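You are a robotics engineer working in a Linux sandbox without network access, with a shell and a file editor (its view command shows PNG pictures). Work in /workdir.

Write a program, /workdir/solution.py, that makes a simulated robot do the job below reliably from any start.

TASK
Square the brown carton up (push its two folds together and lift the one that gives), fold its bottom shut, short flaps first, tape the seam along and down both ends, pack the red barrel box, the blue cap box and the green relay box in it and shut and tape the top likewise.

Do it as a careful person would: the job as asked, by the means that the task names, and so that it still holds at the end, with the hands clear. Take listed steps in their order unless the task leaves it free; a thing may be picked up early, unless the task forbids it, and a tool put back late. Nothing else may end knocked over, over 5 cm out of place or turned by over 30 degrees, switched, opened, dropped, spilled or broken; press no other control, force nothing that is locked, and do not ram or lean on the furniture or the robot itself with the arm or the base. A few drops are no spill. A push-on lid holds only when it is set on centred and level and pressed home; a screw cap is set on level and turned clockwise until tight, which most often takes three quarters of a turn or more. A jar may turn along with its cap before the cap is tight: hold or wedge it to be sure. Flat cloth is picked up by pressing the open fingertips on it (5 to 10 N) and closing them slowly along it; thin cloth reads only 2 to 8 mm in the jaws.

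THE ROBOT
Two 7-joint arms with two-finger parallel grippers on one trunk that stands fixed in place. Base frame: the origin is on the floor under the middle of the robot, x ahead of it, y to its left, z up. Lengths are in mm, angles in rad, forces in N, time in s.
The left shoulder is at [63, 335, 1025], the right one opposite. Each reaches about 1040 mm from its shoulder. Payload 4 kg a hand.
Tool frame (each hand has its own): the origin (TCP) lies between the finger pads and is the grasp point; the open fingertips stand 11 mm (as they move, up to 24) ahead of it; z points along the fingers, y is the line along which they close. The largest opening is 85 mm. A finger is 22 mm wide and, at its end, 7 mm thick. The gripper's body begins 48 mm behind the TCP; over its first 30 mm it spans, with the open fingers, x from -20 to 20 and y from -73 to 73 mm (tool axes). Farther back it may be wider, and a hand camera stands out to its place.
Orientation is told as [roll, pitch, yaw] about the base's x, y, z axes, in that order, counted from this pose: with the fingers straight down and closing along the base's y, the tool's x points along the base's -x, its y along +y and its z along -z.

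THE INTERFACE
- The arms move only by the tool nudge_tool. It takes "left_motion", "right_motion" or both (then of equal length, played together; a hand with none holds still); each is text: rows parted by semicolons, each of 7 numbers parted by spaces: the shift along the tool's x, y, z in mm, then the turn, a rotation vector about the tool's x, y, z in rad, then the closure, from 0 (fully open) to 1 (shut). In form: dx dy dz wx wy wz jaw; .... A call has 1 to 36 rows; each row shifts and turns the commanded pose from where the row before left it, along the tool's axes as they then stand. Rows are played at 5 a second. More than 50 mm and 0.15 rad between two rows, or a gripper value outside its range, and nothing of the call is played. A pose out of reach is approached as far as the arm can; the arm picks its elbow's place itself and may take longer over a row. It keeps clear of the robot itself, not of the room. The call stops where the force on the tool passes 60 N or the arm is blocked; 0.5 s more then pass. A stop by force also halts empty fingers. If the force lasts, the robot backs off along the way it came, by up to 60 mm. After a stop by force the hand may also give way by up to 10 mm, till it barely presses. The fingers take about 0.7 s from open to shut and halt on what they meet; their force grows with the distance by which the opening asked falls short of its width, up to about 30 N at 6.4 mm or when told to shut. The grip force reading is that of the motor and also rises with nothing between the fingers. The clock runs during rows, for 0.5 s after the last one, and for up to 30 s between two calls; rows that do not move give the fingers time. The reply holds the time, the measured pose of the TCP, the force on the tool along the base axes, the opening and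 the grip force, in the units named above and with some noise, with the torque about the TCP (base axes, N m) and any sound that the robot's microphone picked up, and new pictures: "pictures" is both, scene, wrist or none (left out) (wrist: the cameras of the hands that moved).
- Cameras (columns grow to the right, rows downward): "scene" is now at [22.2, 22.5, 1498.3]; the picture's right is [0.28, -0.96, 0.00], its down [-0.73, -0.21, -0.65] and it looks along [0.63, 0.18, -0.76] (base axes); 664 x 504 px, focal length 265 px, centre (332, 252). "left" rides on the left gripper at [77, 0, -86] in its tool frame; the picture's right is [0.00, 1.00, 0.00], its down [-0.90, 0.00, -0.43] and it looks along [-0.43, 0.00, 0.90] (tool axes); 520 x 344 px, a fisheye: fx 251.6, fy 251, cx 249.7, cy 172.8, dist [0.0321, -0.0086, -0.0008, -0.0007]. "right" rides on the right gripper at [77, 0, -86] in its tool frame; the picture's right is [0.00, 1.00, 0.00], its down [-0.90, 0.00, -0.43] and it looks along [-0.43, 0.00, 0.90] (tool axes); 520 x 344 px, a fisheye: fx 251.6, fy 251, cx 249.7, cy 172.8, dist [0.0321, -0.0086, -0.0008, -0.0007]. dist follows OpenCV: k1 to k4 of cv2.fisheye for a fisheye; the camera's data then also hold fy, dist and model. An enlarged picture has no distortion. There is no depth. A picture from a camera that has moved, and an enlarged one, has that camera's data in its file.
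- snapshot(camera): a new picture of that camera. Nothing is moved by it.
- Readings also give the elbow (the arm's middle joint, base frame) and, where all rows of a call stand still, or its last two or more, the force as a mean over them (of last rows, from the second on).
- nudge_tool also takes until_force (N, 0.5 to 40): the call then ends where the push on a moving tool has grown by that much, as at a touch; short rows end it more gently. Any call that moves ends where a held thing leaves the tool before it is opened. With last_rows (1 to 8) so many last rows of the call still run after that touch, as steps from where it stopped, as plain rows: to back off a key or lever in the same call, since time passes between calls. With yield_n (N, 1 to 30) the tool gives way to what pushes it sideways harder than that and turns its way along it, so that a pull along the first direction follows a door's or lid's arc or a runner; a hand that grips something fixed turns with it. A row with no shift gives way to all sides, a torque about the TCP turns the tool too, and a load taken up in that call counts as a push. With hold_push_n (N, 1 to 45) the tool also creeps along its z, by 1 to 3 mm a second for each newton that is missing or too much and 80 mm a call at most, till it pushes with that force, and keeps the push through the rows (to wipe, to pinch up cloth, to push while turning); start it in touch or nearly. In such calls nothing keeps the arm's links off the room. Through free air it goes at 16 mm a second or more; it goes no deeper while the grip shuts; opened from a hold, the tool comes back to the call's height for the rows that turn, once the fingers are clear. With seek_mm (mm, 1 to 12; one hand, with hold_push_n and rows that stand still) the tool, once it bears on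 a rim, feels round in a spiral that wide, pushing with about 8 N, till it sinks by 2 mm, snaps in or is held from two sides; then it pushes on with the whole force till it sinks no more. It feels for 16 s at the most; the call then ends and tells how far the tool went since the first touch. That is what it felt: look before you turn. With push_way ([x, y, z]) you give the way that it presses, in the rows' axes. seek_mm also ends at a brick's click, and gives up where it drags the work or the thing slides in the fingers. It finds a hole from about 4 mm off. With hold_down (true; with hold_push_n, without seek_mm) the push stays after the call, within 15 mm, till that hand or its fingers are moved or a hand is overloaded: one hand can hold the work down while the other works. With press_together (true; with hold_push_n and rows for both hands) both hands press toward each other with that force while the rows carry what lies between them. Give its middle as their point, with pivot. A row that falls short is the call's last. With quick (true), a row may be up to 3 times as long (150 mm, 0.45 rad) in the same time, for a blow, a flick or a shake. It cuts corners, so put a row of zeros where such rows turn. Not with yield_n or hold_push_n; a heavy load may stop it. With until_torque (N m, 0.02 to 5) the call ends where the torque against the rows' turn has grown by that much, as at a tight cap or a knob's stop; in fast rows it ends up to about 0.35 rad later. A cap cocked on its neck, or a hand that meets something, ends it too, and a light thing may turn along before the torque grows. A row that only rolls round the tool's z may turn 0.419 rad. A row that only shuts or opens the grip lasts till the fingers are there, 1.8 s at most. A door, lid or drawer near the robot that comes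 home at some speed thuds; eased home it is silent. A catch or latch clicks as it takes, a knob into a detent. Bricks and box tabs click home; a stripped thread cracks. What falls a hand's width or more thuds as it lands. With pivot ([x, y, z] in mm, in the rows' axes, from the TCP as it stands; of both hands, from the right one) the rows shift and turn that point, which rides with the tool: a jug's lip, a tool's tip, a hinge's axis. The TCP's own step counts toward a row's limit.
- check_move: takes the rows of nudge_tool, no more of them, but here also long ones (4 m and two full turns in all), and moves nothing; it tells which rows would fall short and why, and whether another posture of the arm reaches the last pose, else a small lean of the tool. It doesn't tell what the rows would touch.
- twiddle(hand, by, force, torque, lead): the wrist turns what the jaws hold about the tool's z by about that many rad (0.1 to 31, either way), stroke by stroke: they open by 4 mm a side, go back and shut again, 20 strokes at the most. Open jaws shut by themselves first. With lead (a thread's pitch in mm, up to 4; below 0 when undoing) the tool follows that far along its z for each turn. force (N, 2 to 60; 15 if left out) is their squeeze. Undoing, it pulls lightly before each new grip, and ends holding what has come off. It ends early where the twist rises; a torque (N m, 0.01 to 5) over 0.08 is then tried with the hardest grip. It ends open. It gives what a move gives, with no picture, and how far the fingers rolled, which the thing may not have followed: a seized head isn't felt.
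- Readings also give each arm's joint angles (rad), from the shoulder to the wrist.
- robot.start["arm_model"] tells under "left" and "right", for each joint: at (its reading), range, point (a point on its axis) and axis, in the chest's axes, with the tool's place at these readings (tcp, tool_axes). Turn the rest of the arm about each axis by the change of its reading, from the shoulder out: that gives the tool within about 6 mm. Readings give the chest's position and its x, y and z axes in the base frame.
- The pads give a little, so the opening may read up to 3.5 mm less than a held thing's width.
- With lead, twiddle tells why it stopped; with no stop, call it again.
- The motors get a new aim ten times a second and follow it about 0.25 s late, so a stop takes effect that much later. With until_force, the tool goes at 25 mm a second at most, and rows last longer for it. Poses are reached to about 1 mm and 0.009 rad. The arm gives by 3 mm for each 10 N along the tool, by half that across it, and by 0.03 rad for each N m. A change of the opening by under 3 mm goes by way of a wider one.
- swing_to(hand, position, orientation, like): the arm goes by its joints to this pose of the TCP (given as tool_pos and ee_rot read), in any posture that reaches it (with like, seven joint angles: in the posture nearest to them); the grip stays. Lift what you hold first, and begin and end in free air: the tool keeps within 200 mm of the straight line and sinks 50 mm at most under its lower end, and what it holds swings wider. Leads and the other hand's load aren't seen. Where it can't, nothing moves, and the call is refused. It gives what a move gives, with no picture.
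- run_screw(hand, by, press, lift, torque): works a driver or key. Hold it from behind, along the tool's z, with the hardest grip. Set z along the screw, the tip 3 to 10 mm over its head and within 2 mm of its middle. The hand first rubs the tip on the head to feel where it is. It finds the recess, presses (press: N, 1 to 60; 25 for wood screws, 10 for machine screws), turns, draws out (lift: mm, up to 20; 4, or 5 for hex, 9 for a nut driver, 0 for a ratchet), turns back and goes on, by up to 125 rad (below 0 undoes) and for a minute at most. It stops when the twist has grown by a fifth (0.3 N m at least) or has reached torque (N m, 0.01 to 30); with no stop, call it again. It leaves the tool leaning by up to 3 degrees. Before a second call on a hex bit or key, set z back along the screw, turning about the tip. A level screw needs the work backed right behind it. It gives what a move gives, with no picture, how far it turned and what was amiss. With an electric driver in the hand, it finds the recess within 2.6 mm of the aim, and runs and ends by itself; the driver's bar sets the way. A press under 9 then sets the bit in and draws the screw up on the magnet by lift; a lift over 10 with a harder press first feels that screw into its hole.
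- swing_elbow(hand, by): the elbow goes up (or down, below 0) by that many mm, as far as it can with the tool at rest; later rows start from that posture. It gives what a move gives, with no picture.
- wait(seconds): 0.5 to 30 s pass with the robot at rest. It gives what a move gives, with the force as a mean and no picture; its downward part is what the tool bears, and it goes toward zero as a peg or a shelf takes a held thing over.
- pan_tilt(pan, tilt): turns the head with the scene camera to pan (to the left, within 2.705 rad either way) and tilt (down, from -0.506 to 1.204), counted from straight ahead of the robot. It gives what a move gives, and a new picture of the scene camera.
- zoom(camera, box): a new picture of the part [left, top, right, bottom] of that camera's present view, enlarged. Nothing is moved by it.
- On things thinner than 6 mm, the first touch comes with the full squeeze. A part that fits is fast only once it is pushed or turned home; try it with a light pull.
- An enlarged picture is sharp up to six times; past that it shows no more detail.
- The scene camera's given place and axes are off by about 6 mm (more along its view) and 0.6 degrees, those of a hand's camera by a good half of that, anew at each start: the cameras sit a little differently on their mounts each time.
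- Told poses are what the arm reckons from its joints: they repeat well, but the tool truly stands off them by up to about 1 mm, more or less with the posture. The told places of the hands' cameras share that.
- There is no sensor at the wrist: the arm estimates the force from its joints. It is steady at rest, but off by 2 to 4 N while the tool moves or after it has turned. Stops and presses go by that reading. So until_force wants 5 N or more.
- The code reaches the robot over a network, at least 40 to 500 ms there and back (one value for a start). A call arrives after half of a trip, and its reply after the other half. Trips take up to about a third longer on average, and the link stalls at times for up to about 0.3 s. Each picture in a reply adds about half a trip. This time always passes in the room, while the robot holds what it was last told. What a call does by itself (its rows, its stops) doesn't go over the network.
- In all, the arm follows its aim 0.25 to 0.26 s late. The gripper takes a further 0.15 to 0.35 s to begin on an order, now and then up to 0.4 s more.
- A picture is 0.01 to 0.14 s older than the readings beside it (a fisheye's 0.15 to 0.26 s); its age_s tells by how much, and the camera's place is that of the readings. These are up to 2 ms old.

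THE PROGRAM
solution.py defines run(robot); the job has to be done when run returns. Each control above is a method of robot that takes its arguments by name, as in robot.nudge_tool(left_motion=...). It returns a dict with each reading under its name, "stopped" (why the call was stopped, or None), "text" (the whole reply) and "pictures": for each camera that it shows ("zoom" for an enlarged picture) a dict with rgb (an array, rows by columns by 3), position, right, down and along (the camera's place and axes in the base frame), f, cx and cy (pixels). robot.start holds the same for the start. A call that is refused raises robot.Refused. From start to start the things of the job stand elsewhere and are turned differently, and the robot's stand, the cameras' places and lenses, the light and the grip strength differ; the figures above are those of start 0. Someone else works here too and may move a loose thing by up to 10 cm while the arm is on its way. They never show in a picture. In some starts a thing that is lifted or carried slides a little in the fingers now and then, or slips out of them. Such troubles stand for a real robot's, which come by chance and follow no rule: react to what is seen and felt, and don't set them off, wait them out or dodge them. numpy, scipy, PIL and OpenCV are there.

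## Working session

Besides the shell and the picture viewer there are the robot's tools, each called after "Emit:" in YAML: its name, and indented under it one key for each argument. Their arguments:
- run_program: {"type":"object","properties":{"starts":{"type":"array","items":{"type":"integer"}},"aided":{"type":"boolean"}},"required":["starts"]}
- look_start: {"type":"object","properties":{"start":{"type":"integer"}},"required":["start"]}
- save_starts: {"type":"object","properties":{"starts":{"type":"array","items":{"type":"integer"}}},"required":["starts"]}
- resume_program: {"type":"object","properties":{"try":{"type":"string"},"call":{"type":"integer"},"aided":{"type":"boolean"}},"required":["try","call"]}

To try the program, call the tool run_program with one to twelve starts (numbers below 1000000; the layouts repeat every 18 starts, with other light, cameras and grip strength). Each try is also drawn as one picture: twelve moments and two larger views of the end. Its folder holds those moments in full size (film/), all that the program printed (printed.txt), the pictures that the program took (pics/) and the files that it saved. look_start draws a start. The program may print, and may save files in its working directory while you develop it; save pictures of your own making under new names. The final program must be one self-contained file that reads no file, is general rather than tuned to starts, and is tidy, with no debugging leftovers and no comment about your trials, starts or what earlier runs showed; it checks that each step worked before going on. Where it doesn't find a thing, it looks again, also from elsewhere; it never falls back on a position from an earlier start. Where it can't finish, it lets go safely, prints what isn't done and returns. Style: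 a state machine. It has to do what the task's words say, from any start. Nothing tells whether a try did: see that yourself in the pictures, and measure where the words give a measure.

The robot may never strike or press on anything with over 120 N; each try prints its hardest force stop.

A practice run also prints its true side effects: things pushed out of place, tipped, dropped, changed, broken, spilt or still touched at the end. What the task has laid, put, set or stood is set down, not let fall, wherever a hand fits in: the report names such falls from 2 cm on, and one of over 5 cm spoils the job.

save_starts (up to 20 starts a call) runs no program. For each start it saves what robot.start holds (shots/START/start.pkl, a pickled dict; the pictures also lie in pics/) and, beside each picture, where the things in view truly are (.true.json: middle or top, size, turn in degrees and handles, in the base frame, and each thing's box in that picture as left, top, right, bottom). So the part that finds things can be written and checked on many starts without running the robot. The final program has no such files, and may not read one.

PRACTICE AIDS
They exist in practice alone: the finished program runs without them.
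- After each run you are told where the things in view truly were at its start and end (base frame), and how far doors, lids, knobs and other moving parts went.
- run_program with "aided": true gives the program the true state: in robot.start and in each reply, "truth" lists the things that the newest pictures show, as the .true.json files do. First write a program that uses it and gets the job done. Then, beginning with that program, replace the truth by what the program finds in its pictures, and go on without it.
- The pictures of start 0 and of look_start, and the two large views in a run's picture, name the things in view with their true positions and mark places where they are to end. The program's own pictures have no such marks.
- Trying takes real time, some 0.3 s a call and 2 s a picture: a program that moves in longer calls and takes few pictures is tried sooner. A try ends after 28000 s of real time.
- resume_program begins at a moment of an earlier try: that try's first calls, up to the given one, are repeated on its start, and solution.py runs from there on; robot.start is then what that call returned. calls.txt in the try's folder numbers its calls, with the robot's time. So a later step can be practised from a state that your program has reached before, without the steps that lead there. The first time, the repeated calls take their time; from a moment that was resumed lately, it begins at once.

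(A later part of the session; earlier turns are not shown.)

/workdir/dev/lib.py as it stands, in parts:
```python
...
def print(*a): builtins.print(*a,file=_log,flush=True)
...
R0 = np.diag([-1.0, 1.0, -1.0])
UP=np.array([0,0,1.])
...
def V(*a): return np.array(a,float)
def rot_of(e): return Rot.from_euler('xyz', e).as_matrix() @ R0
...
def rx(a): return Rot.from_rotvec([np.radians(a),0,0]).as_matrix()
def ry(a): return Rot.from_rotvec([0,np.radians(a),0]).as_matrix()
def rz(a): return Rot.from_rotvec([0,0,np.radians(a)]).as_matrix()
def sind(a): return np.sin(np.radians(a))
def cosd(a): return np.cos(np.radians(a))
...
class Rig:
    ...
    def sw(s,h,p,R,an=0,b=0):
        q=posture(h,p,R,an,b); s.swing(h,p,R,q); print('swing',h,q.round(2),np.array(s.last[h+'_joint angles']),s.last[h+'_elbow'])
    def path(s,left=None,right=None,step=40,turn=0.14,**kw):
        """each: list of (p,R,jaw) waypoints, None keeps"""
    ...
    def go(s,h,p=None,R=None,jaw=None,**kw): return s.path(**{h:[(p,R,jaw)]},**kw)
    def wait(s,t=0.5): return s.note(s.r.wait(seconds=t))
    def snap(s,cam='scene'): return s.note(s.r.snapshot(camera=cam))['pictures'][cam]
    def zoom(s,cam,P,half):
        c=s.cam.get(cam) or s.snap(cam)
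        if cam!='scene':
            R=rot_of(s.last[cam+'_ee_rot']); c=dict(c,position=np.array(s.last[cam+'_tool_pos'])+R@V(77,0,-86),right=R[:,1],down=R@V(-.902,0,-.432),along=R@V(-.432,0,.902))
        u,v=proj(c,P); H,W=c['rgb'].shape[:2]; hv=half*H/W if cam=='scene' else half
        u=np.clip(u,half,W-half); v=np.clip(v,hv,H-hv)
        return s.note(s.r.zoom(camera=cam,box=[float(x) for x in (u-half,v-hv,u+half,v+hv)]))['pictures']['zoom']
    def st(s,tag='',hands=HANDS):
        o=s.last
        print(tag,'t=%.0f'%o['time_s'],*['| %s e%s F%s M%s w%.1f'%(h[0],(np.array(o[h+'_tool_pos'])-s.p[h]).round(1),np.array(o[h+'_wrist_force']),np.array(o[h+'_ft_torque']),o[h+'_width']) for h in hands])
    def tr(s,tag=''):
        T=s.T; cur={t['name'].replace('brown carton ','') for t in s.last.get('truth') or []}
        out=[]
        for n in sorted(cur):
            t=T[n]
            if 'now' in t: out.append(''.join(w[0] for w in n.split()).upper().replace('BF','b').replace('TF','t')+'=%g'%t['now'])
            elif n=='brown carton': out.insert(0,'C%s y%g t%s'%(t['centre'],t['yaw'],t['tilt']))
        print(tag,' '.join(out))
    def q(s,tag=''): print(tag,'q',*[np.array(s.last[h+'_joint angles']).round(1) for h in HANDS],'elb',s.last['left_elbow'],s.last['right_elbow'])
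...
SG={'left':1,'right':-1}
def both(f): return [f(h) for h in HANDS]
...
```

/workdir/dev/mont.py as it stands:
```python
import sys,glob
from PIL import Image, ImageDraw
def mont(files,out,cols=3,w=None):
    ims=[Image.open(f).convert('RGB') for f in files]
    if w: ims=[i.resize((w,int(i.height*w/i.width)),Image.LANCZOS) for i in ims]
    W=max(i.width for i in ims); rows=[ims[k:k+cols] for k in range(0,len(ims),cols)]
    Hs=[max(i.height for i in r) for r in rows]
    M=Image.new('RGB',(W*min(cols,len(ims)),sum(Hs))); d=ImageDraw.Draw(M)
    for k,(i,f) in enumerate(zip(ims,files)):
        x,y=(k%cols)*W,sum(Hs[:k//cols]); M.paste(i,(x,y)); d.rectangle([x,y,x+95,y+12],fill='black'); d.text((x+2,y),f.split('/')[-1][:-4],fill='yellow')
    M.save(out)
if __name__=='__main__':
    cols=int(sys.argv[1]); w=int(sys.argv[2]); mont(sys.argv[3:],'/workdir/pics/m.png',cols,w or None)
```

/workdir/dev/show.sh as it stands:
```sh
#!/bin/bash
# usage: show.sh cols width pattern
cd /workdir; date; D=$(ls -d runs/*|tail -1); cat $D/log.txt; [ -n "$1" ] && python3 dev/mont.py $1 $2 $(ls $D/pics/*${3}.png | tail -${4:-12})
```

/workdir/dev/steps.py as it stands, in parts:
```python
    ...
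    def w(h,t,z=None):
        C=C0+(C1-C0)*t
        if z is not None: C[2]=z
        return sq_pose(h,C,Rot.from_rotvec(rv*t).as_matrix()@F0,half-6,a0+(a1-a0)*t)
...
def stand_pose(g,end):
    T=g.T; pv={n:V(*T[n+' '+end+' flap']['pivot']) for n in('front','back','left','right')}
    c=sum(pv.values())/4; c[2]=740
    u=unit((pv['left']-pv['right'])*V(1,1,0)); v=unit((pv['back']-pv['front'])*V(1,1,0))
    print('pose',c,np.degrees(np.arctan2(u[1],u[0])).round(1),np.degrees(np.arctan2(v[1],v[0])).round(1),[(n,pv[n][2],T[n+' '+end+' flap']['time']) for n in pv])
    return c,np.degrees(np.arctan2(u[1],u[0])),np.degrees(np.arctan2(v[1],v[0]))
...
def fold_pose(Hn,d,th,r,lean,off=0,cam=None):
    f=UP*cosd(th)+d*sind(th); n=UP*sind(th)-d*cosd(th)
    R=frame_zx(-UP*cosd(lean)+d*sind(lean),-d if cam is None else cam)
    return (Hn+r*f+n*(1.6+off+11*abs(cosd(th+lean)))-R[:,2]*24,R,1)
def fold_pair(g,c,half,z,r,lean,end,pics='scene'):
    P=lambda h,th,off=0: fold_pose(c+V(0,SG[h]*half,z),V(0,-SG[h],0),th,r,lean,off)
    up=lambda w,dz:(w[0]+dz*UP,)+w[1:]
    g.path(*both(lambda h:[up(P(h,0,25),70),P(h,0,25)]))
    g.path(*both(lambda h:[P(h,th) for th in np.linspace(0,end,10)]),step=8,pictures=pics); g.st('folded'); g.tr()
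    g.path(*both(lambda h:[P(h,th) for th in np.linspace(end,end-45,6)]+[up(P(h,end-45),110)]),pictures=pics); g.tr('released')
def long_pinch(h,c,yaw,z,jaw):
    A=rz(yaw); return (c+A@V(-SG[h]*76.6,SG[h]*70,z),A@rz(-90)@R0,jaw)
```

```bash
cd /workdir; dev/show.sh | sed 's/C\[.*Lb=/Lb=/' | cut -c1-150
```

```text
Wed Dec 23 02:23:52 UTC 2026
pose [534.5  -21.25 740.  ] 92.3 -3.0 [('front', np.float64(912.0), None), ('back', np.float64(912.0), None), ('left', np.float64(908.0), None), ('rig
folded t=87 | l e[ 1.3 -1.   2.7] F[2.5 0.2 8.5] M[-0.07  0.18 -0.17] w0.0 | r e[-0.9  0.7  2.9] F[-2.9  1.2  5.9] M[-0.04 -0.41 -0.22] w0.0
 Lb=116.7 Lt=0 LW=87.5 Rb=118.3 Rt=0 RW=87.5
released 0 Lb=60.7 Lt=0 LW=86.5 Rb=63.9 Rt=0 RW=86.5
folded t=92 | l e[ 0.3 -1.2  2.1] F[2.9 0.4 8.9] M[-0.13  0.18 -0.32] w0.0 | r e[-0.4  0.7  2.3] F[-2.7  0.3  6.4] M[ 0.19 -0.56 -0.08] w0.0
 Lb=117.9 Lt=0 LW=87.4 Rb=118.9 Rt=0 RW=87.4
released 0 Lb=63.9 Lt=0 LW=86.6 Rb=65.9 Rt=0 RW=86.6
folded t=98 | l e[ 0.9 -0.5  2.5] F[ 3.1 -0.3  8.2] M[-0.05  0.18 -0.22] w0.0 | r e[-0.3  0.6  2.8] F[-1.4  2.3  5. ] M[ 0.02 -0.34 -0.18] w0.0
 Lb=117.7 Lt=0 LW=87.4 Rb=118.1 Rt=0 RW=87.4
released 0 Lb=66 Lt=0 LW=86.8 Rb=69.8 Rt=0 RW=86.8
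folded t=103 | l e[ 0.8 -0.7  2.3] F[4.6 1.6 9.2] M[-0.48  0.24 -0.23] w0.0 | r e[-0.1  1.1  2.4] F[-3.1  1.1  5.1] M[ 0.22 -0.42 -0.34] w0.0
 Lb=118 Lt=0 LW=87.4 Rb=118.8 Rt=0 RW=87.4
released 4 Lb=70.2 Lt=0 LW=87 Rb=73.8 Rt=0 RW=87
folded t=113 | l e[ 0.8 -1.1  2.1] F[ 3.8 -0.7  8.6] M[ 0.03  0.17 -0.23] w0.0 | r e[-0.2  1.5  2.6] F[-2.4  0.8  5.5] M[ 0.14 -0.4  -0.29] w0.0
 Lb=118.1 Lt=0 LW=87.5 Rb=118.3 Rt=0 RW=87.5
released 10 Lb=70.9 Lt=0 LW=87.1 Rb=77.1 Rt=0 RW=87.1
folded t=128 | l e[ 0.7 -1.3  2.5] F[2.9 0.9 8.2] M[-0.15  0.22 -0.24] w0.0 | r e[0.  1.  2.3] F[-3.   1.1  6.2] M[-0.01 -0.61 -0.3 ] w0.0
 Lb=117.3 Lt=0 LW=87.5 Rb=119.1 Rt=0 RW=87.5
released 30 Lb=70.9 Lt=0 LW=87 Rb=73.7 Rt=0 RW=87
later Lb=70.9 Lt=0 LW=87 Rb=73.7 Rt=0 RW=87
later Lb=70.9 Lt=0 LW=87 Rb=73.7 Rt=0 RW=87
```

```bash
cd /workdir
cat > dev/e1.py <<'E'
def run(robot):
    g=Rig(robot); T=g.T; g.snap()
    c,au,av=stand_pose(g,'bottom')
    P=lambda h,th,off=0: fold_pose(c+V(0,SG[h]*111.6,168),V(0,-SG[h],0),th,40,5,off)
    up=lambda w,dz:(w[0]+dz*UP,)+w[1:]
    for th in (80,100,112,120,130):
        g.path(*both(lambda h:[P(h,th-15),P(h,th)])); g.st('folded %d'%th); g.tr()
    g.path(*both(lambda h:[P(h,th) for th in np.linspace(123,50,6)]+[up(P(h,50),100)])); g.tr('released')
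    g.path([(None,),long_pinch('left',c,au-90,290,.5),long_pinch('left',c,au-90,230,.5)],[(c+V(60,-140,300),rz(180)@R0),long_pinch('right',c,au-90,290,.5),long_pinch('right',c,au-90,230,.5)])
    g.path(*both(lambda h:[(None,None,1)]))
    c1=V(535,0,740)
    g.path(*both(lambda h:[long_pinch(h,c+(c1-c)*t,(au-90)*(1-t)-90*t,245,1) for t in np.linspace(0,1,16)]+[long_pinch(h,c1,-90,231,1)]),step=15)
    g.path(*both(lambda h:[(None,None,0.7)]))
    g.path(*both(lambda h:[long_pinch(h,c1,-90,290,0.7)]),pictures='scene'); g.tr(); c,au,av=stand_pose(g,'bottom')
    P=lambda h,th,off=0: fold_pose(c+V(0,SG[h]*76.6,172),V(0,-SG[h],0),th,45,40,off)
    RL=rx(5)@rz(-90)@R0
    g.path([(c+V(30,75,290),RL,0),(c+V(0,0,290),)],[up(P('right',0,25),70),P('right',0,10)])
    g.go('left',c+V(0,0,168-7+11),step=15,pictures='scene'); g.tr('held'); g.st()
    g.path(right=[P('right',th) for th in (0,12,24,35)],step=5,pictures='scene'); g.tr('started'); g.st()
    g.go('left',c+V(0,15,290),pictures='scene'); g.tr('left out')
    g.path([up(P('left',0,25),70),P('left',0,25),P('left',0),P('left',17),P('left',35)]); g.tr('left started'); g.st()
    g.path(*both(lambda h:[P(h,th) for th in np.linspace(35,90,7)]),step=8,pictures='scene'); g.st('folded'); g.tr()
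    g.wait(10)
    g.path(*both(lambda h:[P(h,th) for th in np.linspace(90,45,5)]+[up(P(h,45,40),70)]),pictures='scene'); g.tr('released')
    stand_pose(g,'bottom')
E
cat dev/lib.py dev/steps.py dev/e1.py > solution.py; tail -1 runs/017_start2/calls.txt
```

```text
53 194.0 s snapshot
```

Emit:
resume_program:
  try: "017_start2"
  call: 47
  aided: true

```text
start 2: the program crashed; ended at 167 s after 19 calls; force stops 1, the hardest at 62 N; side effects: w carton back bottom is still touched; w carton front bottom is still touched; picture: runs/018_start2/film.png
truly, at the start (base frame, mm): brown carton middle [609.0, 67.0, 742.0], turned -90.0 degrees; red barrel box middle [492.0, 369.0, 755.0], turned 170.0 degrees; brown carton inside top [566.0, 67.0, 818.0], turned -90.0 degrees; blue cap box middle [788.0, 323.0, 758.0], turned -32.0 degrees; green relay box middle [647.0, 330.0, 756.0], turned 145.0 degrees; brown carton back bottom flap middle [521.0, -83.0, 751.0], turned to 0.0 degrees (shut 90.0, open 0.0); brown carton back wall middle [607.0, -83.0, 751.0], turned to 178.0 degrees (shut 90.0, open 0.0); brown carton back top flap middle [694.0, -84.0, 751.0], turned to 0.0 degrees (shut 90.0, open 0.0); brown carton front bottom flap middle [522.0, 67.0, 742.0], turned to 0.0 degrees (shut 90.0, open 0.0); brown carton left bottom flap middle [526.0, 102.0, 748.0], turned to 0.0 degrees (shut 90.0, open 0.0); brown carton left wall middle [609.0, 102.0, 748.0], turned to 2.0 degrees (shut 90.0, open 0.0); brown carton front top flap middle [695.0, 66.0, 742.0], turned to 0.0 degrees (shut 90.0, open 0.0); brown carton left top flap middle [691.0, 101.0, 748.0], turned to 0.0 degrees (shut 90.0, open 0.0); red tape gun middle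 [609.0, -331.0, 769.0], turned 10.0 degrees; leaflet middle [919.0, 10.0, 873.0], turned -90.0 degrees
truly, at the end (base frame, mm): brown carton middle [550.0, 76.0, 864.0], turned 177.0 degrees; red barrel box middle [492.0, 369.0, 755.0], turned 170.0 degrees; brown carton inside top [546.0, -1.0, 906.0], turned 177.0 degrees; blue cap box middle [788.0, 323.0, 758.0], turned -32.0 degrees; green relay box middle [647.0, 330.0, 756.0], turned 145.0 degrees; brown carton back bottom flap middle [542.0, -72.0, 950.0], turned to 7.9 degrees (shut 90.0, open 0.0); brown carton front bottom flap middle [550.0, 70.0, 950.0], turned to 8.9 degrees (shut 90.0, open 0.0); brown carton back wall middle [542.0, -78.0, 864.0], turned to 90.1 degrees (shut 90.0, open 0.0); brown carton left bottom flap middle [621.0, -5.0, 919.0], turned to 73.0 degrees (shut 90.0, open 0.0); brown carton right bottom flap middle [471.0, 3.0, 919.0], turned to 72.8 degrees (shut 90.0, open 0.0); brown carton left wall middle [658.0, -7.0, 864.0], turned to 89.9 degrees (shut 90.0, open 0.0); brown carton right wall middle [434.0, 5.0, 864.0], turned to 89.9 degrees (shut 90.0, open 0.0); brown carton back top flap middle [542.0, -76.0, 778.0], turned to 2.3 degrees (shut 90.0, open 0.0); brown carton front top flap middle [550.0, 76.0, 778.0], turned to -0.8 degrees (shut 90.0, open 0.0); brown carton left top flap middle [658.0, -6.0, 782.0], turned to 0.0 degrees (shut 90.0, open 0.0); brown carton right top flap middle [434.0, 5.0, 782.0], turned to 0.0 degrees (shut 90.0, open 0.0)
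truly, parts that move: brown carton back bottom flap turns from 90 (shut) to 0 (open) degrees: 0 at the start, -3.2 to 9.5 on the way, 7.9 at the end; brown carton back wall turns from 90 (shut) to 0 (open) degrees: 178 at the start, 90.1 to 178 on the way, 90.1 at the end; brown carton back top flap turns from 90 (shut) to 0 (open) degrees: 0 at the start, -0.3 to 6.6 on the way, 2.3 at the end; brown carton front bottom flap turns from 90 (shut) to 0 (open) degrees: 0 at the start, -3.1 to 9.6 on the way, 8.9 at the end; brown carton left bottom flap turns from 90 (shut) to 0 (open) degrees: 0 at the start, -0.4 to 124.4 on the way, 73 at the end; brown carton left wall turns from 90 (shut) to 0 (open) degrees: 2 at the start, 2 to 89.9 on the way, 89.9 at the end; brown carton front top flap turns from 90 (shut) to 0 (open) degrees: 0 at the start, -2.6 to 3.8 on the way, -0.8 at the end; brown carton left top flap turns from 90 (shut) to 0 (open) degrees: 0 at the start, 0 to 0 on the way, 0 at the end
Traceback (most recent call last):
  File "solution.py", line 244, in run
    g.path(*both(lambda h:[P(h,th) for th in np.linspace(35,90,7)]),step=8,pictures='scene'); g.st('folded'); g.tr()
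    ~~~~~~^^^^^^^^^^^^^^^^^^^^^^^^^^^^^^^^^^^^^^^^^^^^^^^^^^^^^^^^^^^^^^^^^^^^^^^^^^^^^^^^^^
  File "solution.py", line 119, in path
    if 'until_force' not in kw: s.st('abort'); s.q(); s.snap(); raise RuntimeError('stopped')
                                                                ^^^^^^^^^^^^^^^^^^^^^^^^^^^^^
RuntimeError: stopped
```

```bash
cd /workdir; dev/show.sh 3 480 scene 6 | sed -E 's/ (Bt|Ft|Lt|Rt|RW|BW)=[-0-9.]+//g; s/M\[[^]]*\]//g'
```

```text
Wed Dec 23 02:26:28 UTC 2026
pose [536.5 -21.  740. ] 91.3 -1.5 [('front', np.float64(912.0), None), ('back', np.float64(912.0), None), ('left', np.float64(908.0), None), ('right', np.float64(908.0), None)]
folded 80 t=128 | l e[ 0.5 -0.8  0.3] F[4.5 2.8 3.2]  w0.0 | r e[ 0.6 -0.1 -0.2] F[-1.5 -0.2  1.8]  w0.0
 C[460.0, -19.0, 864.0] y-89 t90 Bb=-1.5 Fb=-1.5 Lb=80.1 LW=87.2 Rb=80.4
folded 100 t=129 | l e[ 0.3 -0.5  1.1] F[1.9 1.  4.4]  w0.0 | r e[0.3 0.4 1.2] F[-1.3  0.4  3.3]  w0.0
 C[461.0, -19.0, 864.0] y-89 t90 Bb=-1.5 Fb=-1.5 Lb=97.6 LW=87.4 Rb=98.3
folded 112 t=130 | l e[ 0.2 -0.3  1.7] F[ 2.9 -0.4  4.8]  w0.0 | r e[0.5 0.2 1.9] F[-2.6  0.2  3.5]  w0.0
 C[461.0, -19.0, 864.0] y-89 t90 Bb=-1.5 Fb=-1.5 Lb=108.5 LW=87.4 Rb=109.1
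folded 120 t=131 | l e[ 0.5 -0.8  2.5] F[1.8 0.9 6.3]  w0.0 | r e[0.2 0.9 2.1] F[-2.2  0.8  6.2]  w0.0
 C[461.0, -19.0, 864.0] y-89 t90 Bb=-1.5 Fb=-1.5 Lb=115.3 LW=87.4 Rb=116.3
folded 130 t=133 | l e[ 0.9 -2.   2.3] F[1.8 0.1 6.6]  w0.0 | r e[0.2 1.2 2. ] F[-2.3  1.4  4.8]  w0.0
 C[461.0, -19.0, 864.0] y-89 t90 Bb=-1.5 Fb=-1.5 Lb=124.4 LW=87.4 Rb=126.3
released C[460.0, -19.0, 864.0] y-89 t90 Bb=-1.5 Fb=-1.4 Lb=72.2 LW=87.1 Rb=76.9
 C[541.0, 77.0, 864.0] y179 t90 Bb=-0.1 Fb=-0 Lb=72.1 LW=87.3 Rb=72.7
pose [537.    0.5 740. ] -0.8 -93.0 [('front', np.float64(912.0), 150.0), ('back', np.float64(912.0), 150.0), ('left', np.float64(908.0), 150.0), ('right', np.float64(908.0), 150.0)]
held C[541.0, 77.0, 864.0] y179 t90 Bb=-0.1 Fb=-0.1 Lb=98.5 LW=87.5 Rb=97.8
 t=156 | l e[ 1.6 -0.8  0. ] F[2.2 2.6 5.5]  w85.2 | r e[-0.3  0.2  0. ] F[-2.3  0.  -0.9]  w0.0
started C[541.0, 104.0, 864.0] y180 t90 Bb=6.1 Fb=-0.1 Lb=98.5 LW=87.4 Rb=97.5
 t=160 | l e[ 1.4 -0.6  0.2] F[1.5 3.3 5.6]  w85.2 | r e[ 0.5 -0.   1.1] F[-1.7 -3.6  1.5]  w0.0
left out C[541.0, 109.0, 864.0] y179 t90 Bb=1.4 Fb=-0.1 Lb=72.2 LW=87.5 Rb=86.3
left started C[548.0, 79.0, 864.0] y177 t90 Bb=9.5 Fb=9.6 Lb=72.7 LW=89.9 Rb=73.2
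 t=164 | l e[ 8.4 24.6  3.7] F[ 0.9 34.9 12.1]  w0.0 | r e[  5.8 -22.   -0.2] F[ -6.5 -32.4   2.1]  w0.0
  ! ['stops so far: 1, the hardest at 62 N']
  STOP stopped in row 6 (left hand): the force on the tool passed its limit a
abort t=166 | l e[0. 0. 0.] F[1.4 5.5 5.1]  w0.0 | r e[0. 0. 0.] F[-3.5 -2.4  1.9]  w0.0
 q [ 0.3  0.5  0.3  1.6 -0.9  1.1 -1.1] [ 0.3  0.5  0.3  1.6 -0.9  1.1 -1.2] elb [273.8, 279.0, 1384.1] [271.7, -279.8, 1384.9]
```

View /workdir/pics/m.png

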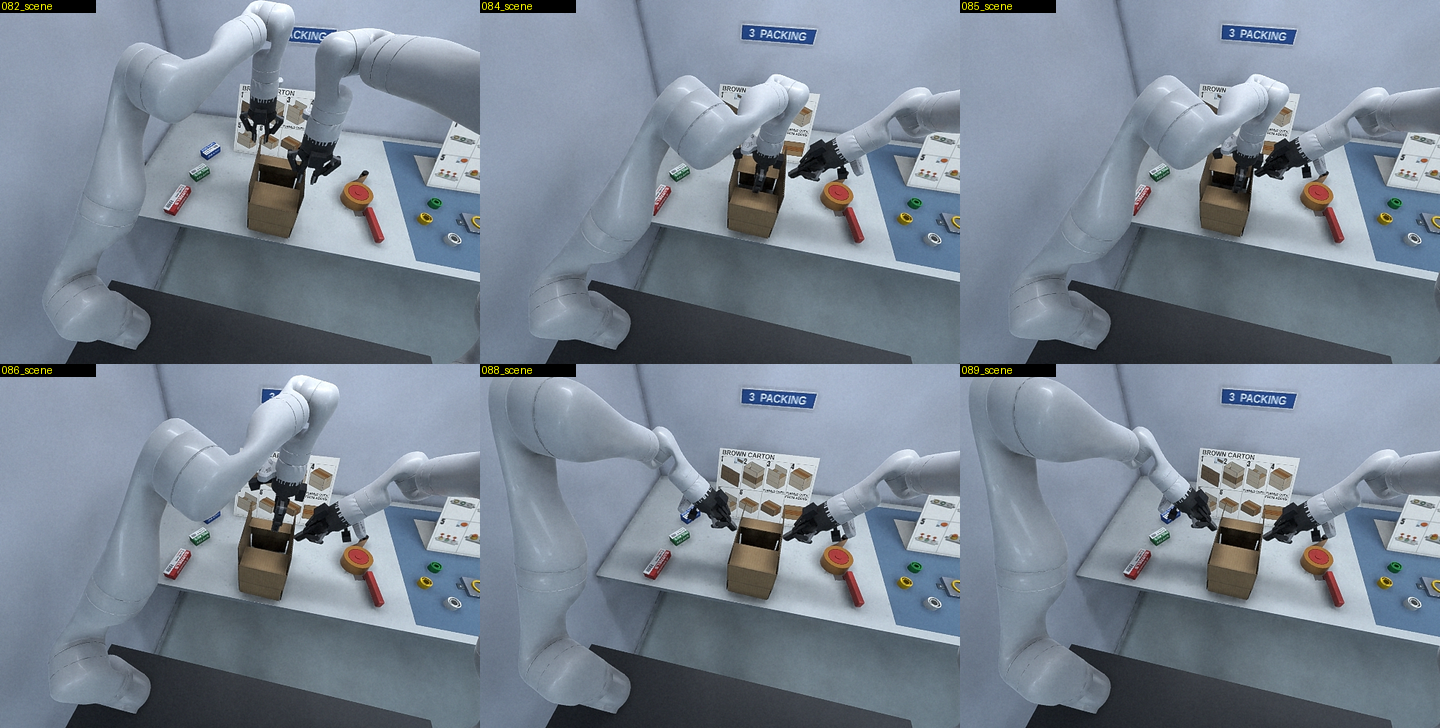

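```bash
cd /workdir
python3 - <<'E'
s=open('dev/steps.py').read()
a=s.index("def fold_pair"); b=s.index("def long_pinch")
s=s[:a]+'''def fold_pair(g,c,half,z,r,lean,end,pics='scene'):
    P=lambda h,th,off=0: fold_pose(c+V(0,SG[h]*half,z),V(0,-SG[h],0),th,r,lean,off)
    up=lambda w,dz:(w[0]+dz*UP,)+w[1:]
    g.path(*both(lambda h:[up(P(h,0,25),70),P(h,0,25)]))
    g.path(*both(lambda h:[P(h,th) for th in np.linspace(0,end,14)]),step=12,pictures=pics); g.st('folded'); g.tr()
    g.wait(12); g.tr()
    g.path(*both(lambda h:[P(h,th) for th in np.linspace(end,end*.5,7)]+[up(P(h,end*.5),110)]),pictures=pics); g.tr('released')
'''+s[b:]
open('dev/steps.py','w').write(s)
s=open('dev/show.sh').read().replace("cat $D/log.txt;","cat $D/log.txt | sed -E 's/ (RW|BW)=[-0-9.]+//g; s/ [BFLR][bt]=-?[01](\\.[0-9])?\\b//g; s/M\\[[^]]*\\]//g; s/\\[\\(.front.*//';"); open('dev/show.sh','w').write(s)
E
cat > dev/e1.py <<'E'
def run(robot):
    g=Rig(robot); T=g.T; g.snap()
    c,au,av=stand_pose(g,'bottom')
    fold_pair(g,c,111.6,168,48,3,158)
    c,au,av=stand_pose(g,'bottom')
    g.path([(None,),long_pinch('left',c,au-90,290,.5),long_pinch('left',c,au-90,230,.5)],[(c+V(60,-140,300),rz(180)@R0),long_pinch('right',c,au-90,290,.5),long_pinch('right',c,au-90,230,.5)])
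    g.path(*both(lambda h:[(None,None,1)]))
    c1=V(535,0,740)
    g.path(*both(lambda h:[long_pinch(h,c+(c1-c)*t,(au-90)*(1-t)-90*t,245,1) for t in np.linspace(0,1,16)]+[long_pinch(h,c1,-90,231,1)]),step=15)
    g.path(*both(lambda h:[(None,None,0.7)]))
    g.path(*both(lambda h:[long_pinch(h,c1,-90,290,0.7)]),pictures='scene'); g.tr(); c,au,av=stand_pose(g,'bottom')
    fold_pair(g,c,76.6,172,45,30,91)
    stand_pose(g,'bottom')
E
cat dev/lib.py dev/steps.py dev/e1.py > solution.py
```

```text
(no output)
```

Emit:
resume_program:
  try: "016_start2"
  call: 33
  aided: true

```text
start 2: the program ran to its end; ended at 143 s after 14 calls; force stops 0; side effects: none; picture: runs/019_start2/film.png
truly, at the start (base frame, mm): brown carton middle [609.0, 67.0, 742.0], turned -90.0 degrees; red barrel box middle [492.0, 369.0, 755.0], turned 170.0 degrees; brown carton inside top [566.0, 67.0, 818.0], turned -90.0 degrees; blue cap box middle [788.0, 323.0, 758.0], turned -32.0 degrees; green relay box middle [647.0, 330.0, 756.0], turned 145.0 degrees; brown carton back bottom flap middle [521.0, -83.0, 751.0], turned to 0.0 degrees (shut 90.0, open 0.0); brown carton back wall middle [607.0, -83.0, 751.0], turned to 178.0 degrees (shut 90.0, open 0.0); brown carton back top flap middle [694.0, -84.0, 751.0], turned to 0.0 degrees (shut 90.0, open 0.0); brown carton front bottom flap middle [522.0, 67.0, 742.0], turned to 0.0 degrees (shut 90.0, open 0.0); brown carton left bottom flap middle [526.0, 102.0, 748.0], turned to 0.0 degrees (shut 90.0, open 0.0); brown carton left wall middle [609.0, 102.0, 748.0], turned to 2.0 degrees (shut 90.0, open 0.0); brown carton front top flap middle [695.0, 66.0, 742.0], turned to 0.0 degrees (shut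 90.0, open 0.0); brown carton left top flap middle [691.0, 101.0, 748.0], turned to 0.0 degrees (shut 90.0, open 0.0); red tape gun middle [609.0, -331.0, 769.0], turned 10.0 degrees; leaflet middle [919.0, 10.0, 873.0], turned -90.0 degrees
truly, at the end (base frame, mm): brown carton middle [541.0, 76.0, 864.0], turned 179.0 degrees; red barrel box middle [492.0, 369.0, 755.0], turned 170.0 degrees; brown carton inside top [540.0, -1.0, 906.0], turned 179.0 degrees; blue cap box middle [788.0, 323.0, 758.0], turned -32.0 degrees; green relay box middle [647.0, 330.0, 756.0], turned 145.0 degrees; brown carton back bottom flap middle [533.0, -49.0, 937.0], turned to 48.7 degrees (shut 90.0, open 0.0); brown carton front bottom flap middle [541.0, 47.0, 937.0], turned to 49.3 degrees (shut 90.0, open 0.0); brown carton right bottom flap middle [463.0, -1.0, 905.0], turned to 95.0 degrees (shut 90.0, open 0.0); brown carton left bottom flap middle [611.0, 0.0, 904.0], turned to 95.6 degrees (shut 90.0, open 0.0); brown carton back wall middle [533.0, -77.0, 864.0], turned to 92.6 degrees (shut 90.0, open 0.0); brown carton right wall middle [425.0, 0.0, 864.0], turned to 87.4 degrees (shut 90.0, open 0.0); brown carton left wall middle [649.0, -2.0, 864.0], turned to 87.4 degrees (shut 90.0, open 0.0); brown carton back top flap middle [533.0, -77.0, 778.0], turned to 0.9 degrees (shut 90.0, open 0.0); brown carton front top flap middle [541.0, 76.0, 778.0], turned to 0.7 degrees (shut 90.0, open 0.0); brown carton right top flap middle [425.0, 1.0, 782.0], turned to 0.0 degrees (shut 90.0, open 0.0); brown carton left top flap middle [649.0, -2.0, 782.0], turned to 0.0 degrees (shut 90.0, open 0.0)
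truly, parts that move: brown carton back bottom flap turns from 90 (shut) to 0 (open) degrees: 0 at the start, -1.5 to 83.4 on the way, 48.7 at the end; brown carton back wall turns from 90 (shut) to 0 (open) degrees: 178 at the start, 92.5 to 178 on the way, 92.6 at the end; brown carton back top flap turns from 90 (shut) to 0 (open) degrees: 0 at the start, 0 to 0.9 on the way, 0.9 at the end; brown carton front bottom flap turns from 90 (shut) to 0 (open) degrees: 0 at the start, -1.5 to 84.4 on the way, 49.3 at the end; brown carton left bottom flap turns from 90 (shut) to 0 (open) degrees: 0 at the start, -0.4 to 157.6 on the way, 95.6 at the end; brown carton left wall turns from 90 (shut) to 0 (open) degrees: 2 at the start, 2 to 87.5 on the way, 87.4 at the end; brown carton front top flap turns from 90 (shut) to 0 (open) degrees: 0 at the start, 0 to 1 on the way, 0.7 at the end; brown carton left top flap turns from 90 (shut) to 0 (open) degrees: 0 at the start, 0 to 0 on the way, 0 at the end
```

```bash
cd /workdir; dev/show.sh 3 400 scene 3
```

```text
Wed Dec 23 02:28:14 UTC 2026
pose [534.5  -21.25 740.  ] 92.3 -3.0 
folded t=89 | l e[ 0.4 -2.8  1.8] F[ 3.4 -2.   3.4]  w0.0 | r e[-1.   2.9  2. ] F[-2.4  4.1  4. ]  w0.0
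 C[459.0, -20.0, 864.0] y-89 t90 Lb=154.4 LW=87.5 Rb=152.6
 C[459.0, -20.0, 864.0] y-89 t90 Lb=157.6 LW=87.4 Rb=156.9
released C[459.0, -20.0, 864.0] y-89 t90 Lb=108.8 LW=87.3 Rb=108.7
pose [536.25 -22.   740.  ] 90.8 -1.5 
 C[539.0, 76.0, 864.0] y180 t90 Lb=95.7 LW=87.4 Rb=95
pose [535.25  -0.5  740.  ] -0.3 -92.6 
folded t=127 | l e[2.5 2.9 4.5] F[ 3.9  6.5 10.5]  w0.0 | r e[ 1.2 -3.7  5.3] F[-4.1 -4.6  8. ]  w0.0
 C[542.0, 76.0, 864.0] y179 t90 Bb=81.6 Fb=82.6 Lb=95.7 LW=87.4 Rb=95
 C[542.0, 76.0, 864.0] y179 t90 Bb=83.4 Fb=84.4 Lb=95.6 LW=87.4 Rb=95
released C[541.0, 76.0, 864.0] y179 t90 Bb=48.7 Fb=49.3 Lb=95.6 LW=87.4 Rb=95
pose [537.   -0.5 740. ] -0.8 -93.0 
```

View /workdir/pics/m.png

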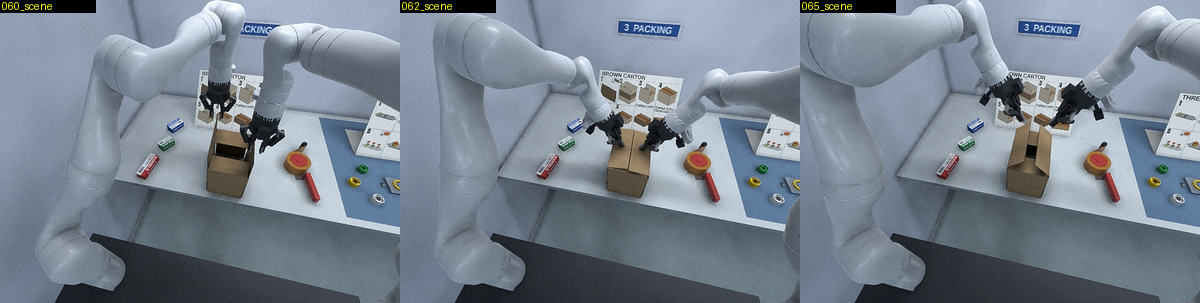

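```bash
cd /workdir
sed -n '/^def run/,$p' runs/009_start2/solution.py; sed -n '/^def run/,$p' runs/010_start2/solution.py; tail -1 runs/019_start2/calls.txt
```

```text
def run(robot):
    g=Rig(robot); T=g.T
    c=V(*T['brown carton']['centre']); c[2]=740; A=rz(T['brown carton']['yaw']+90)
    P=lambda x,y,z: c+A@V(x,y,z)
    H=rz(180)@R0; hp=V(-46-141.5,-17+50.5,4)
    G0=rz(10); r0=V(609,-331,769)+G0@V(141.5,-50.5,0)
    Gv=np.column_stack([[0,0,-1],[1,0,0],[0,-1,0]])
    RL=rx(-45)@rz(-90)@R0
    RL=rx(-60)@rz(90)@R0
    g.swing('left',P(0,80,220),rx(-10)@rz(-90)@R0,[0.3,0.6,0,1.5,0,1.0,-1.9])
    g.swing('right',r0+G0@hp+200*UP,G0@H,[0,0.6,0,1.5,0,1.0,0])
    g.path([(P(0,90,45),None,0.35),(P(0,90,20),)],[(r0+G0@hp+30*UP,None,0.4),(r0+G0@hp,)])
    g.wait(1); g.st()
    g.go('right',jaw=1,pictures='both'); g.wait(1); g.st()
    def gt(tag):
        t=T['red tape gun']; R=rot_of(g.last['right_ee_rot']); p=V(*g.last['right_tool_pos'])
        g.st(tag,['right']); print('    gun',R.T@(V(*t['centre'])-p),R.T@(V(*t['handles'][0])-p),t['tilt'],t['time'])
    gt('grasp')
    g.go('right',g.p['right']+20*UP,step=4); g.wait(1); gt('lift')
    g.wait(5); gt('wait')
    g.go('right',g.p['right']+230*UP,step=20); gt('up')
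    r=P(90,-140,60)
    g.go('right',r+Gv@hp,Gv@H,step=30,pictures='both'); gt('vertical'); print(g.last['text']); print([t['name'] for t in g.last['truth']])
    for z in (30,24,20,16):
        r=P(90,-140,z); g.go('right',r+Gv@hp,step=5); gt(z)
    g.zoom('left',r,60)
    for x in (80,60,30,0,-40):
        r=P(x,-140,16); g.go('right',r+Gv@hp,step=8); gt(x)
    g.zoom('left',r+V(40,0,0),110)
    for a in (20,35,42,48,54,60):
        G=ry(a)@Gv; g.go('right',r+G@hp,G@H,step=10); gt(a)
        if a>35: g.zoom('left',r,50)
    g.go('right',g.p['right']+V(-20,0,50),step=10,pictures='both'); gt('away'); g.zoom('left',r+V(40,0,0),110); g.zoom('scene',r,80)
    print([t for t in g.last['truth'] if 'tape' in t['name']])
def run(robot):
    g=Rig(robot); T=g.T
    c=V(609,67,740); A=np.eye(3)
    P=lambda x,y,z: c+A@V(x,y,z)
    H=rz(180)@R0; hp=V(-46-141.5,-17+50.5,4)
    G0=rz(10); r0=V(609,-331,769)+G0@V(141.5,-50.5,0)
    Gv=np.column_stack([[0,0,-1],[1,0,0],[0,-1,0]])
    def gt(tag):
        t=T['red tape gun']; R=rot_of(g.last['right_ee_rot']); p=V(*g.last['right_tool_pos'])
        g.st(str(tag)+' gun %s %s'%((R.T@(V(*t['centre'])-p)).round(0),(R.T@(V(*t['handles'][0])-p)).round(0)),['right'])
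    rv=Rot.from_matrix(Gv@G0.T).as_rotvec(); W=[]
    for t in np.linspace(0,1,21)[1:]:
        G=Rot.from_rotvec(rv*t).as_matrix()@G0; cz=G[2,2]
        r=r0+(V(600,-270,0)-r0)*t; r[2]=739+27*cz+12*np.sqrt(1-cz*cz)+max(0,t-0.7)*150
        W.append((r+G@hp,G@H))
    g.path(right=W[:10],step=12); gt('half'); g.path(right=W[10:],step=12); gt('up'); print(g.last['right_joint angles'])
    r=P(40,-110,60)
    g.go('right',r+Gv@hp,Gv@H,step=30,pictures='scene'); gt('vertical')
    for z in (30,24,20,16):
        r=P(40,-110,z); g.go('right',r+Gv@hp,step=5); gt(z)
    g.zoom('scene',r,55)
    for x in (30,10,-20,-50,-80):
        r=P(x,-110,16); g.go('right',r+Gv@hp,step=8); gt(x)
    g.zoom('scene',r+V(40,0,0),55)
    for a in (20,35,42,48,54,60):
        G=ry(a)@Gv; g.go('right',r+G@hp,G@H,step=10); gt(a)
        if a>35: g.zoom('scene',r,55)
    g.go('right',g.p['right']+V(-40,0,50),step=10,pictures='both'); gt('away'); g.zoom('scene',r,55)
    print([t for t in g.last['truth'] if 'tape' in t['name']])
47 142.8 s nudge_tool
```

```bash
cd /workdir; cat >> dev/steps.py <<'E'
GH=rz(180)@R0; GP=V(-46-141.5,-17+50.5,4); GV=np.column_stack([[0,0,-1],[1,0,0],[0,-1,0]])
def gun_pose(r,a): G=ry(a)@GV; return (r+G@GP,G@GH)
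def gt(g,tag):
    t=g.T['red tape gun']; R=rot_of(g.last['right_ee_rot']); p=V(*g.last['right_tool_pos'])
    g.st(str(tag)+' gun %s %s'%((R.T@(V(*t['centre'])-p)).round(0),(R.T@(V(*t['handles'][0])-p)).round(0))); g.tr()
def take_gun(g):
    G0=rz(10); r0=V(*g.T['red tape gun']['centre'])+G0@V(141.5,-50.5,0)
    g.sw('right',r0+G0@GP+250*UP,G0@GH)
    g.path(right=[(r0+G0@GP+30*UP,None,0.4),(r0+G0@GP,)]); g.go('right',jaw=1)
    rv=Rot.from_matrix(GV@G0.T).as_rotvec(); W=[]
    for t in np.linspace(0,1,21)[1:]:
        G=Rot.from_rotvec(rv*t).as_matrix()@G0; cz=G[2,2]
        r=r0+(V(600,-270,0)-r0)*t; r[2]=739+27*cz+12*np.sqrt(1-cz*cz)+max(0,t-0.7)*150
        W.append((r+G@GP,G@GH))
    g.path(right=W,step=12); gt(g,'up')
E
cat > dev/e1.py <<'E'
def run(robot):
    g=Rig(robot); T=g.T; g.snap()
    c,au,av=stand_pose(g,'bottom')
    take_gun(g)
    r=lambda x,z,y=0: c+V(x,y,173.6+z)
    g.path(right=[gun_pose(r(150,-50,-150),45),gun_pose(r(145,-50),45)]); gt(g,'ready'); g.q()
    RL=ry(-15)@rz(180)@R0
    g.path(left=[(r(-70,110,30),rz(-135)@R0,0.3),(r(-80,70),RL),(r(-80,19-9),)],step=15,pictures='scene'); gt(g,'hold')
    for x in (127,123,119): g.path(right=[gun_pose(r(x,-50),45)],step=4); gt(g,x)
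    g.path(right=[gun_pose(r(119,0),45)],step=6); gt(g,'edge'); g.zoom('scene',r(60,0),60)
    g.path(right=[gun_pose(r(113+6*cosd(t),6*sind(t)),45-t/3) for t in range(15,91,15)],step=6); gt(g,'corner'); g.zoom('scene',r(60,0),60)
    for x in (90,60):
        g.path(right=[gun_pose(r(x,5),10)],step=6); gt(g,x); g.zoom('scene',r(60,0),60)
    g.snap(); g.snap('left'); g.snap('right')
    print([t for t in g.last['truth'] if 'tape' in t['name']])
E
cat dev/lib.py dev/steps.py dev/e1.py > solution.py
```

```text
(no output)
```

Emit:
resume_program:
  try: "019_start2"
  call: 47
  aided: true

```text
start 2: the program crashed; ended at 143 s after 1 calls; force stops 0; side effects: none; picture: runs/020_start2/film.png
truly, at the start (base frame, mm): brown carton middle [609.0, 67.0, 742.0], turned -90.0 degrees; red barrel box middle [492.0, 369.0, 755.0], turned 170.0 degrees; brown carton inside top [566.0, 67.0, 818.0], turned -90.0 degrees; blue cap box middle [788.0, 323.0, 758.0], turned -32.0 degrees; green relay box middle [647.0, 330.0, 756.0], turned 145.0 degrees; brown carton back bottom flap middle [521.0, -83.0, 751.0], turned to 0.0 degrees (shut 90.0, open 0.0); brown carton back wall middle [607.0, -83.0, 751.0], turned to 178.0 degrees (shut 90.0, open 0.0); brown carton back top flap middle [694.0, -84.0, 751.0], turned to 0.0 degrees (shut 90.0, open 0.0); brown carton front bottom flap middle [522.0, 67.0, 742.0], turned to 0.0 degrees (shut 90.0, open 0.0); brown carton left bottom flap middle [526.0, 102.0, 748.0], turned to 0.0 degrees (shut 90.0, open 0.0); brown carton left wall middle [609.0, 102.0, 748.0], turned to 2.0 degrees (shut 90.0, open 0.0); brown carton front top flap middle [695.0, 66.0, 742.0], turned to 0.0 degrees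 (shut 90.0, open 0.0); brown carton left top flap middle [691.0, 101.0, 748.0], turned to 0.0 degrees (shut 90.0, open 0.0); red tape gun middle [609.0, -331.0, 769.0], turned 10.0 degrees; leaflet middle [919.0, 10.0, 873.0], turned -90.0 degrees
truly, at the end (base frame, mm): brown carton middle [541.0, 76.0, 864.0], turned 179.0 degrees; red barrel box middle [492.0, 369.0, 755.0], turned 170.0 degrees; brown carton inside top [540.0, -1.0, 906.0], turned 179.0 degrees; blue cap box middle [788.0, 323.0, 758.0], turned -32.0 degrees; green relay box middle [647.0, 330.0, 756.0], turned 145.0 degrees; brown carton back bottom flap middle [533.0, -49.0, 937.0], turned to 48.7 degrees (shut 90.0, open 0.0); brown carton front bottom flap middle [541.0, 47.0, 937.0], turned to 49.3 degrees (shut 90.0, open 0.0); brown carton right bottom flap middle [463.0, -1.0, 905.0], turned to 95.0 degrees (shut 90.0, open 0.0); brown carton left bottom flap middle [611.0, 0.0, 904.0], turned to 95.6 degrees (shut 90.0, open 0.0); brown carton back wall middle [533.0, -77.0, 864.0], turned to 92.6 degrees (shut 90.0, open 0.0); brown carton right wall middle [425.0, 0.0, 864.0], turned to 87.4 degrees (shut 90.0, open 0.0); brown carton left wall middle [649.0, -2.0, 864.0], turned to 87.4 degrees (shut 90.0, open 0.0); brown carton back top flap middle [533.0, -77.0, 778.0], turned to 0.9 degrees (shut 90.0, open 0.0); brown carton front top flap middle [541.0, 76.0, 778.0], turned to 0.7 degrees (shut 90.0, open 0.0); brown carton right top flap middle [425.0, 1.0, 782.0], turned to 0.0 degrees (shut 90.0, open 0.0); brown carton left top flap middle [649.0, -2.0, 782.0], turned to 0.0 degrees (shut 90.0, open 0.0)
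truly, parts that move: brown carton back bottom flap turns from 90 (shut) to 0 (open) degrees: 0 at the start, -1.5 to 83.4 on the way, 48.7 at the end; brown carton back wall turns from 90 (shut) to 0 (open) degrees: 178 at the start, 92.5 to 178 on the way, 92.6 at the end; brown carton back top flap turns from 90 (shut) to 0 (open) degrees: 0 at the start, 0 to 0.9 on the way, 0.9 at the end; brown carton front bottom flap turns from 90 (shut) to 0 (open) degrees: 0 at the start, -1.5 to 84.4 on the way, 49.3 at the end; brown carton left bottom flap turns from 90 (shut) to 0 (open) degrees: 0 at the start, -0.4 to 157.6 on the way, 95.6 at the end; brown carton left wall turns from 90 (shut) to 0 (open) degrees: 2 at the start, 2 to 87.5 on the way, 87.4 at the end; brown carton front top flap turns from 90 (shut) to 0 (open) degrees: 0 at the start, 0 to 1 on the way, 0.7 at the end; brown carton left top flap turns from 90 (shut) to 0 (open) degrees: 0 at the start, 0 to 0 on the way, 0 at the end
Traceback (most recent call last):
  File "solution.py", line 242, in run
    take_gun(g)
    ~~~~~~~~^^^
  File "solution.py", line 230, in take_gun
    G0=rz(10); r0=V(*g.T['red tape gun']['centre'])+G0@V(141.5,-50.5,0)
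                     ~~~^^^^^^^^^^^^^^^^
KeyError: 'red tape gun'
```

```bash
cd /workdir; dev/show.sh 3 480 "" 6
```

```text
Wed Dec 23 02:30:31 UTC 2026
pose [537.   -0.5 740. ] -0.8 -93.0 
```

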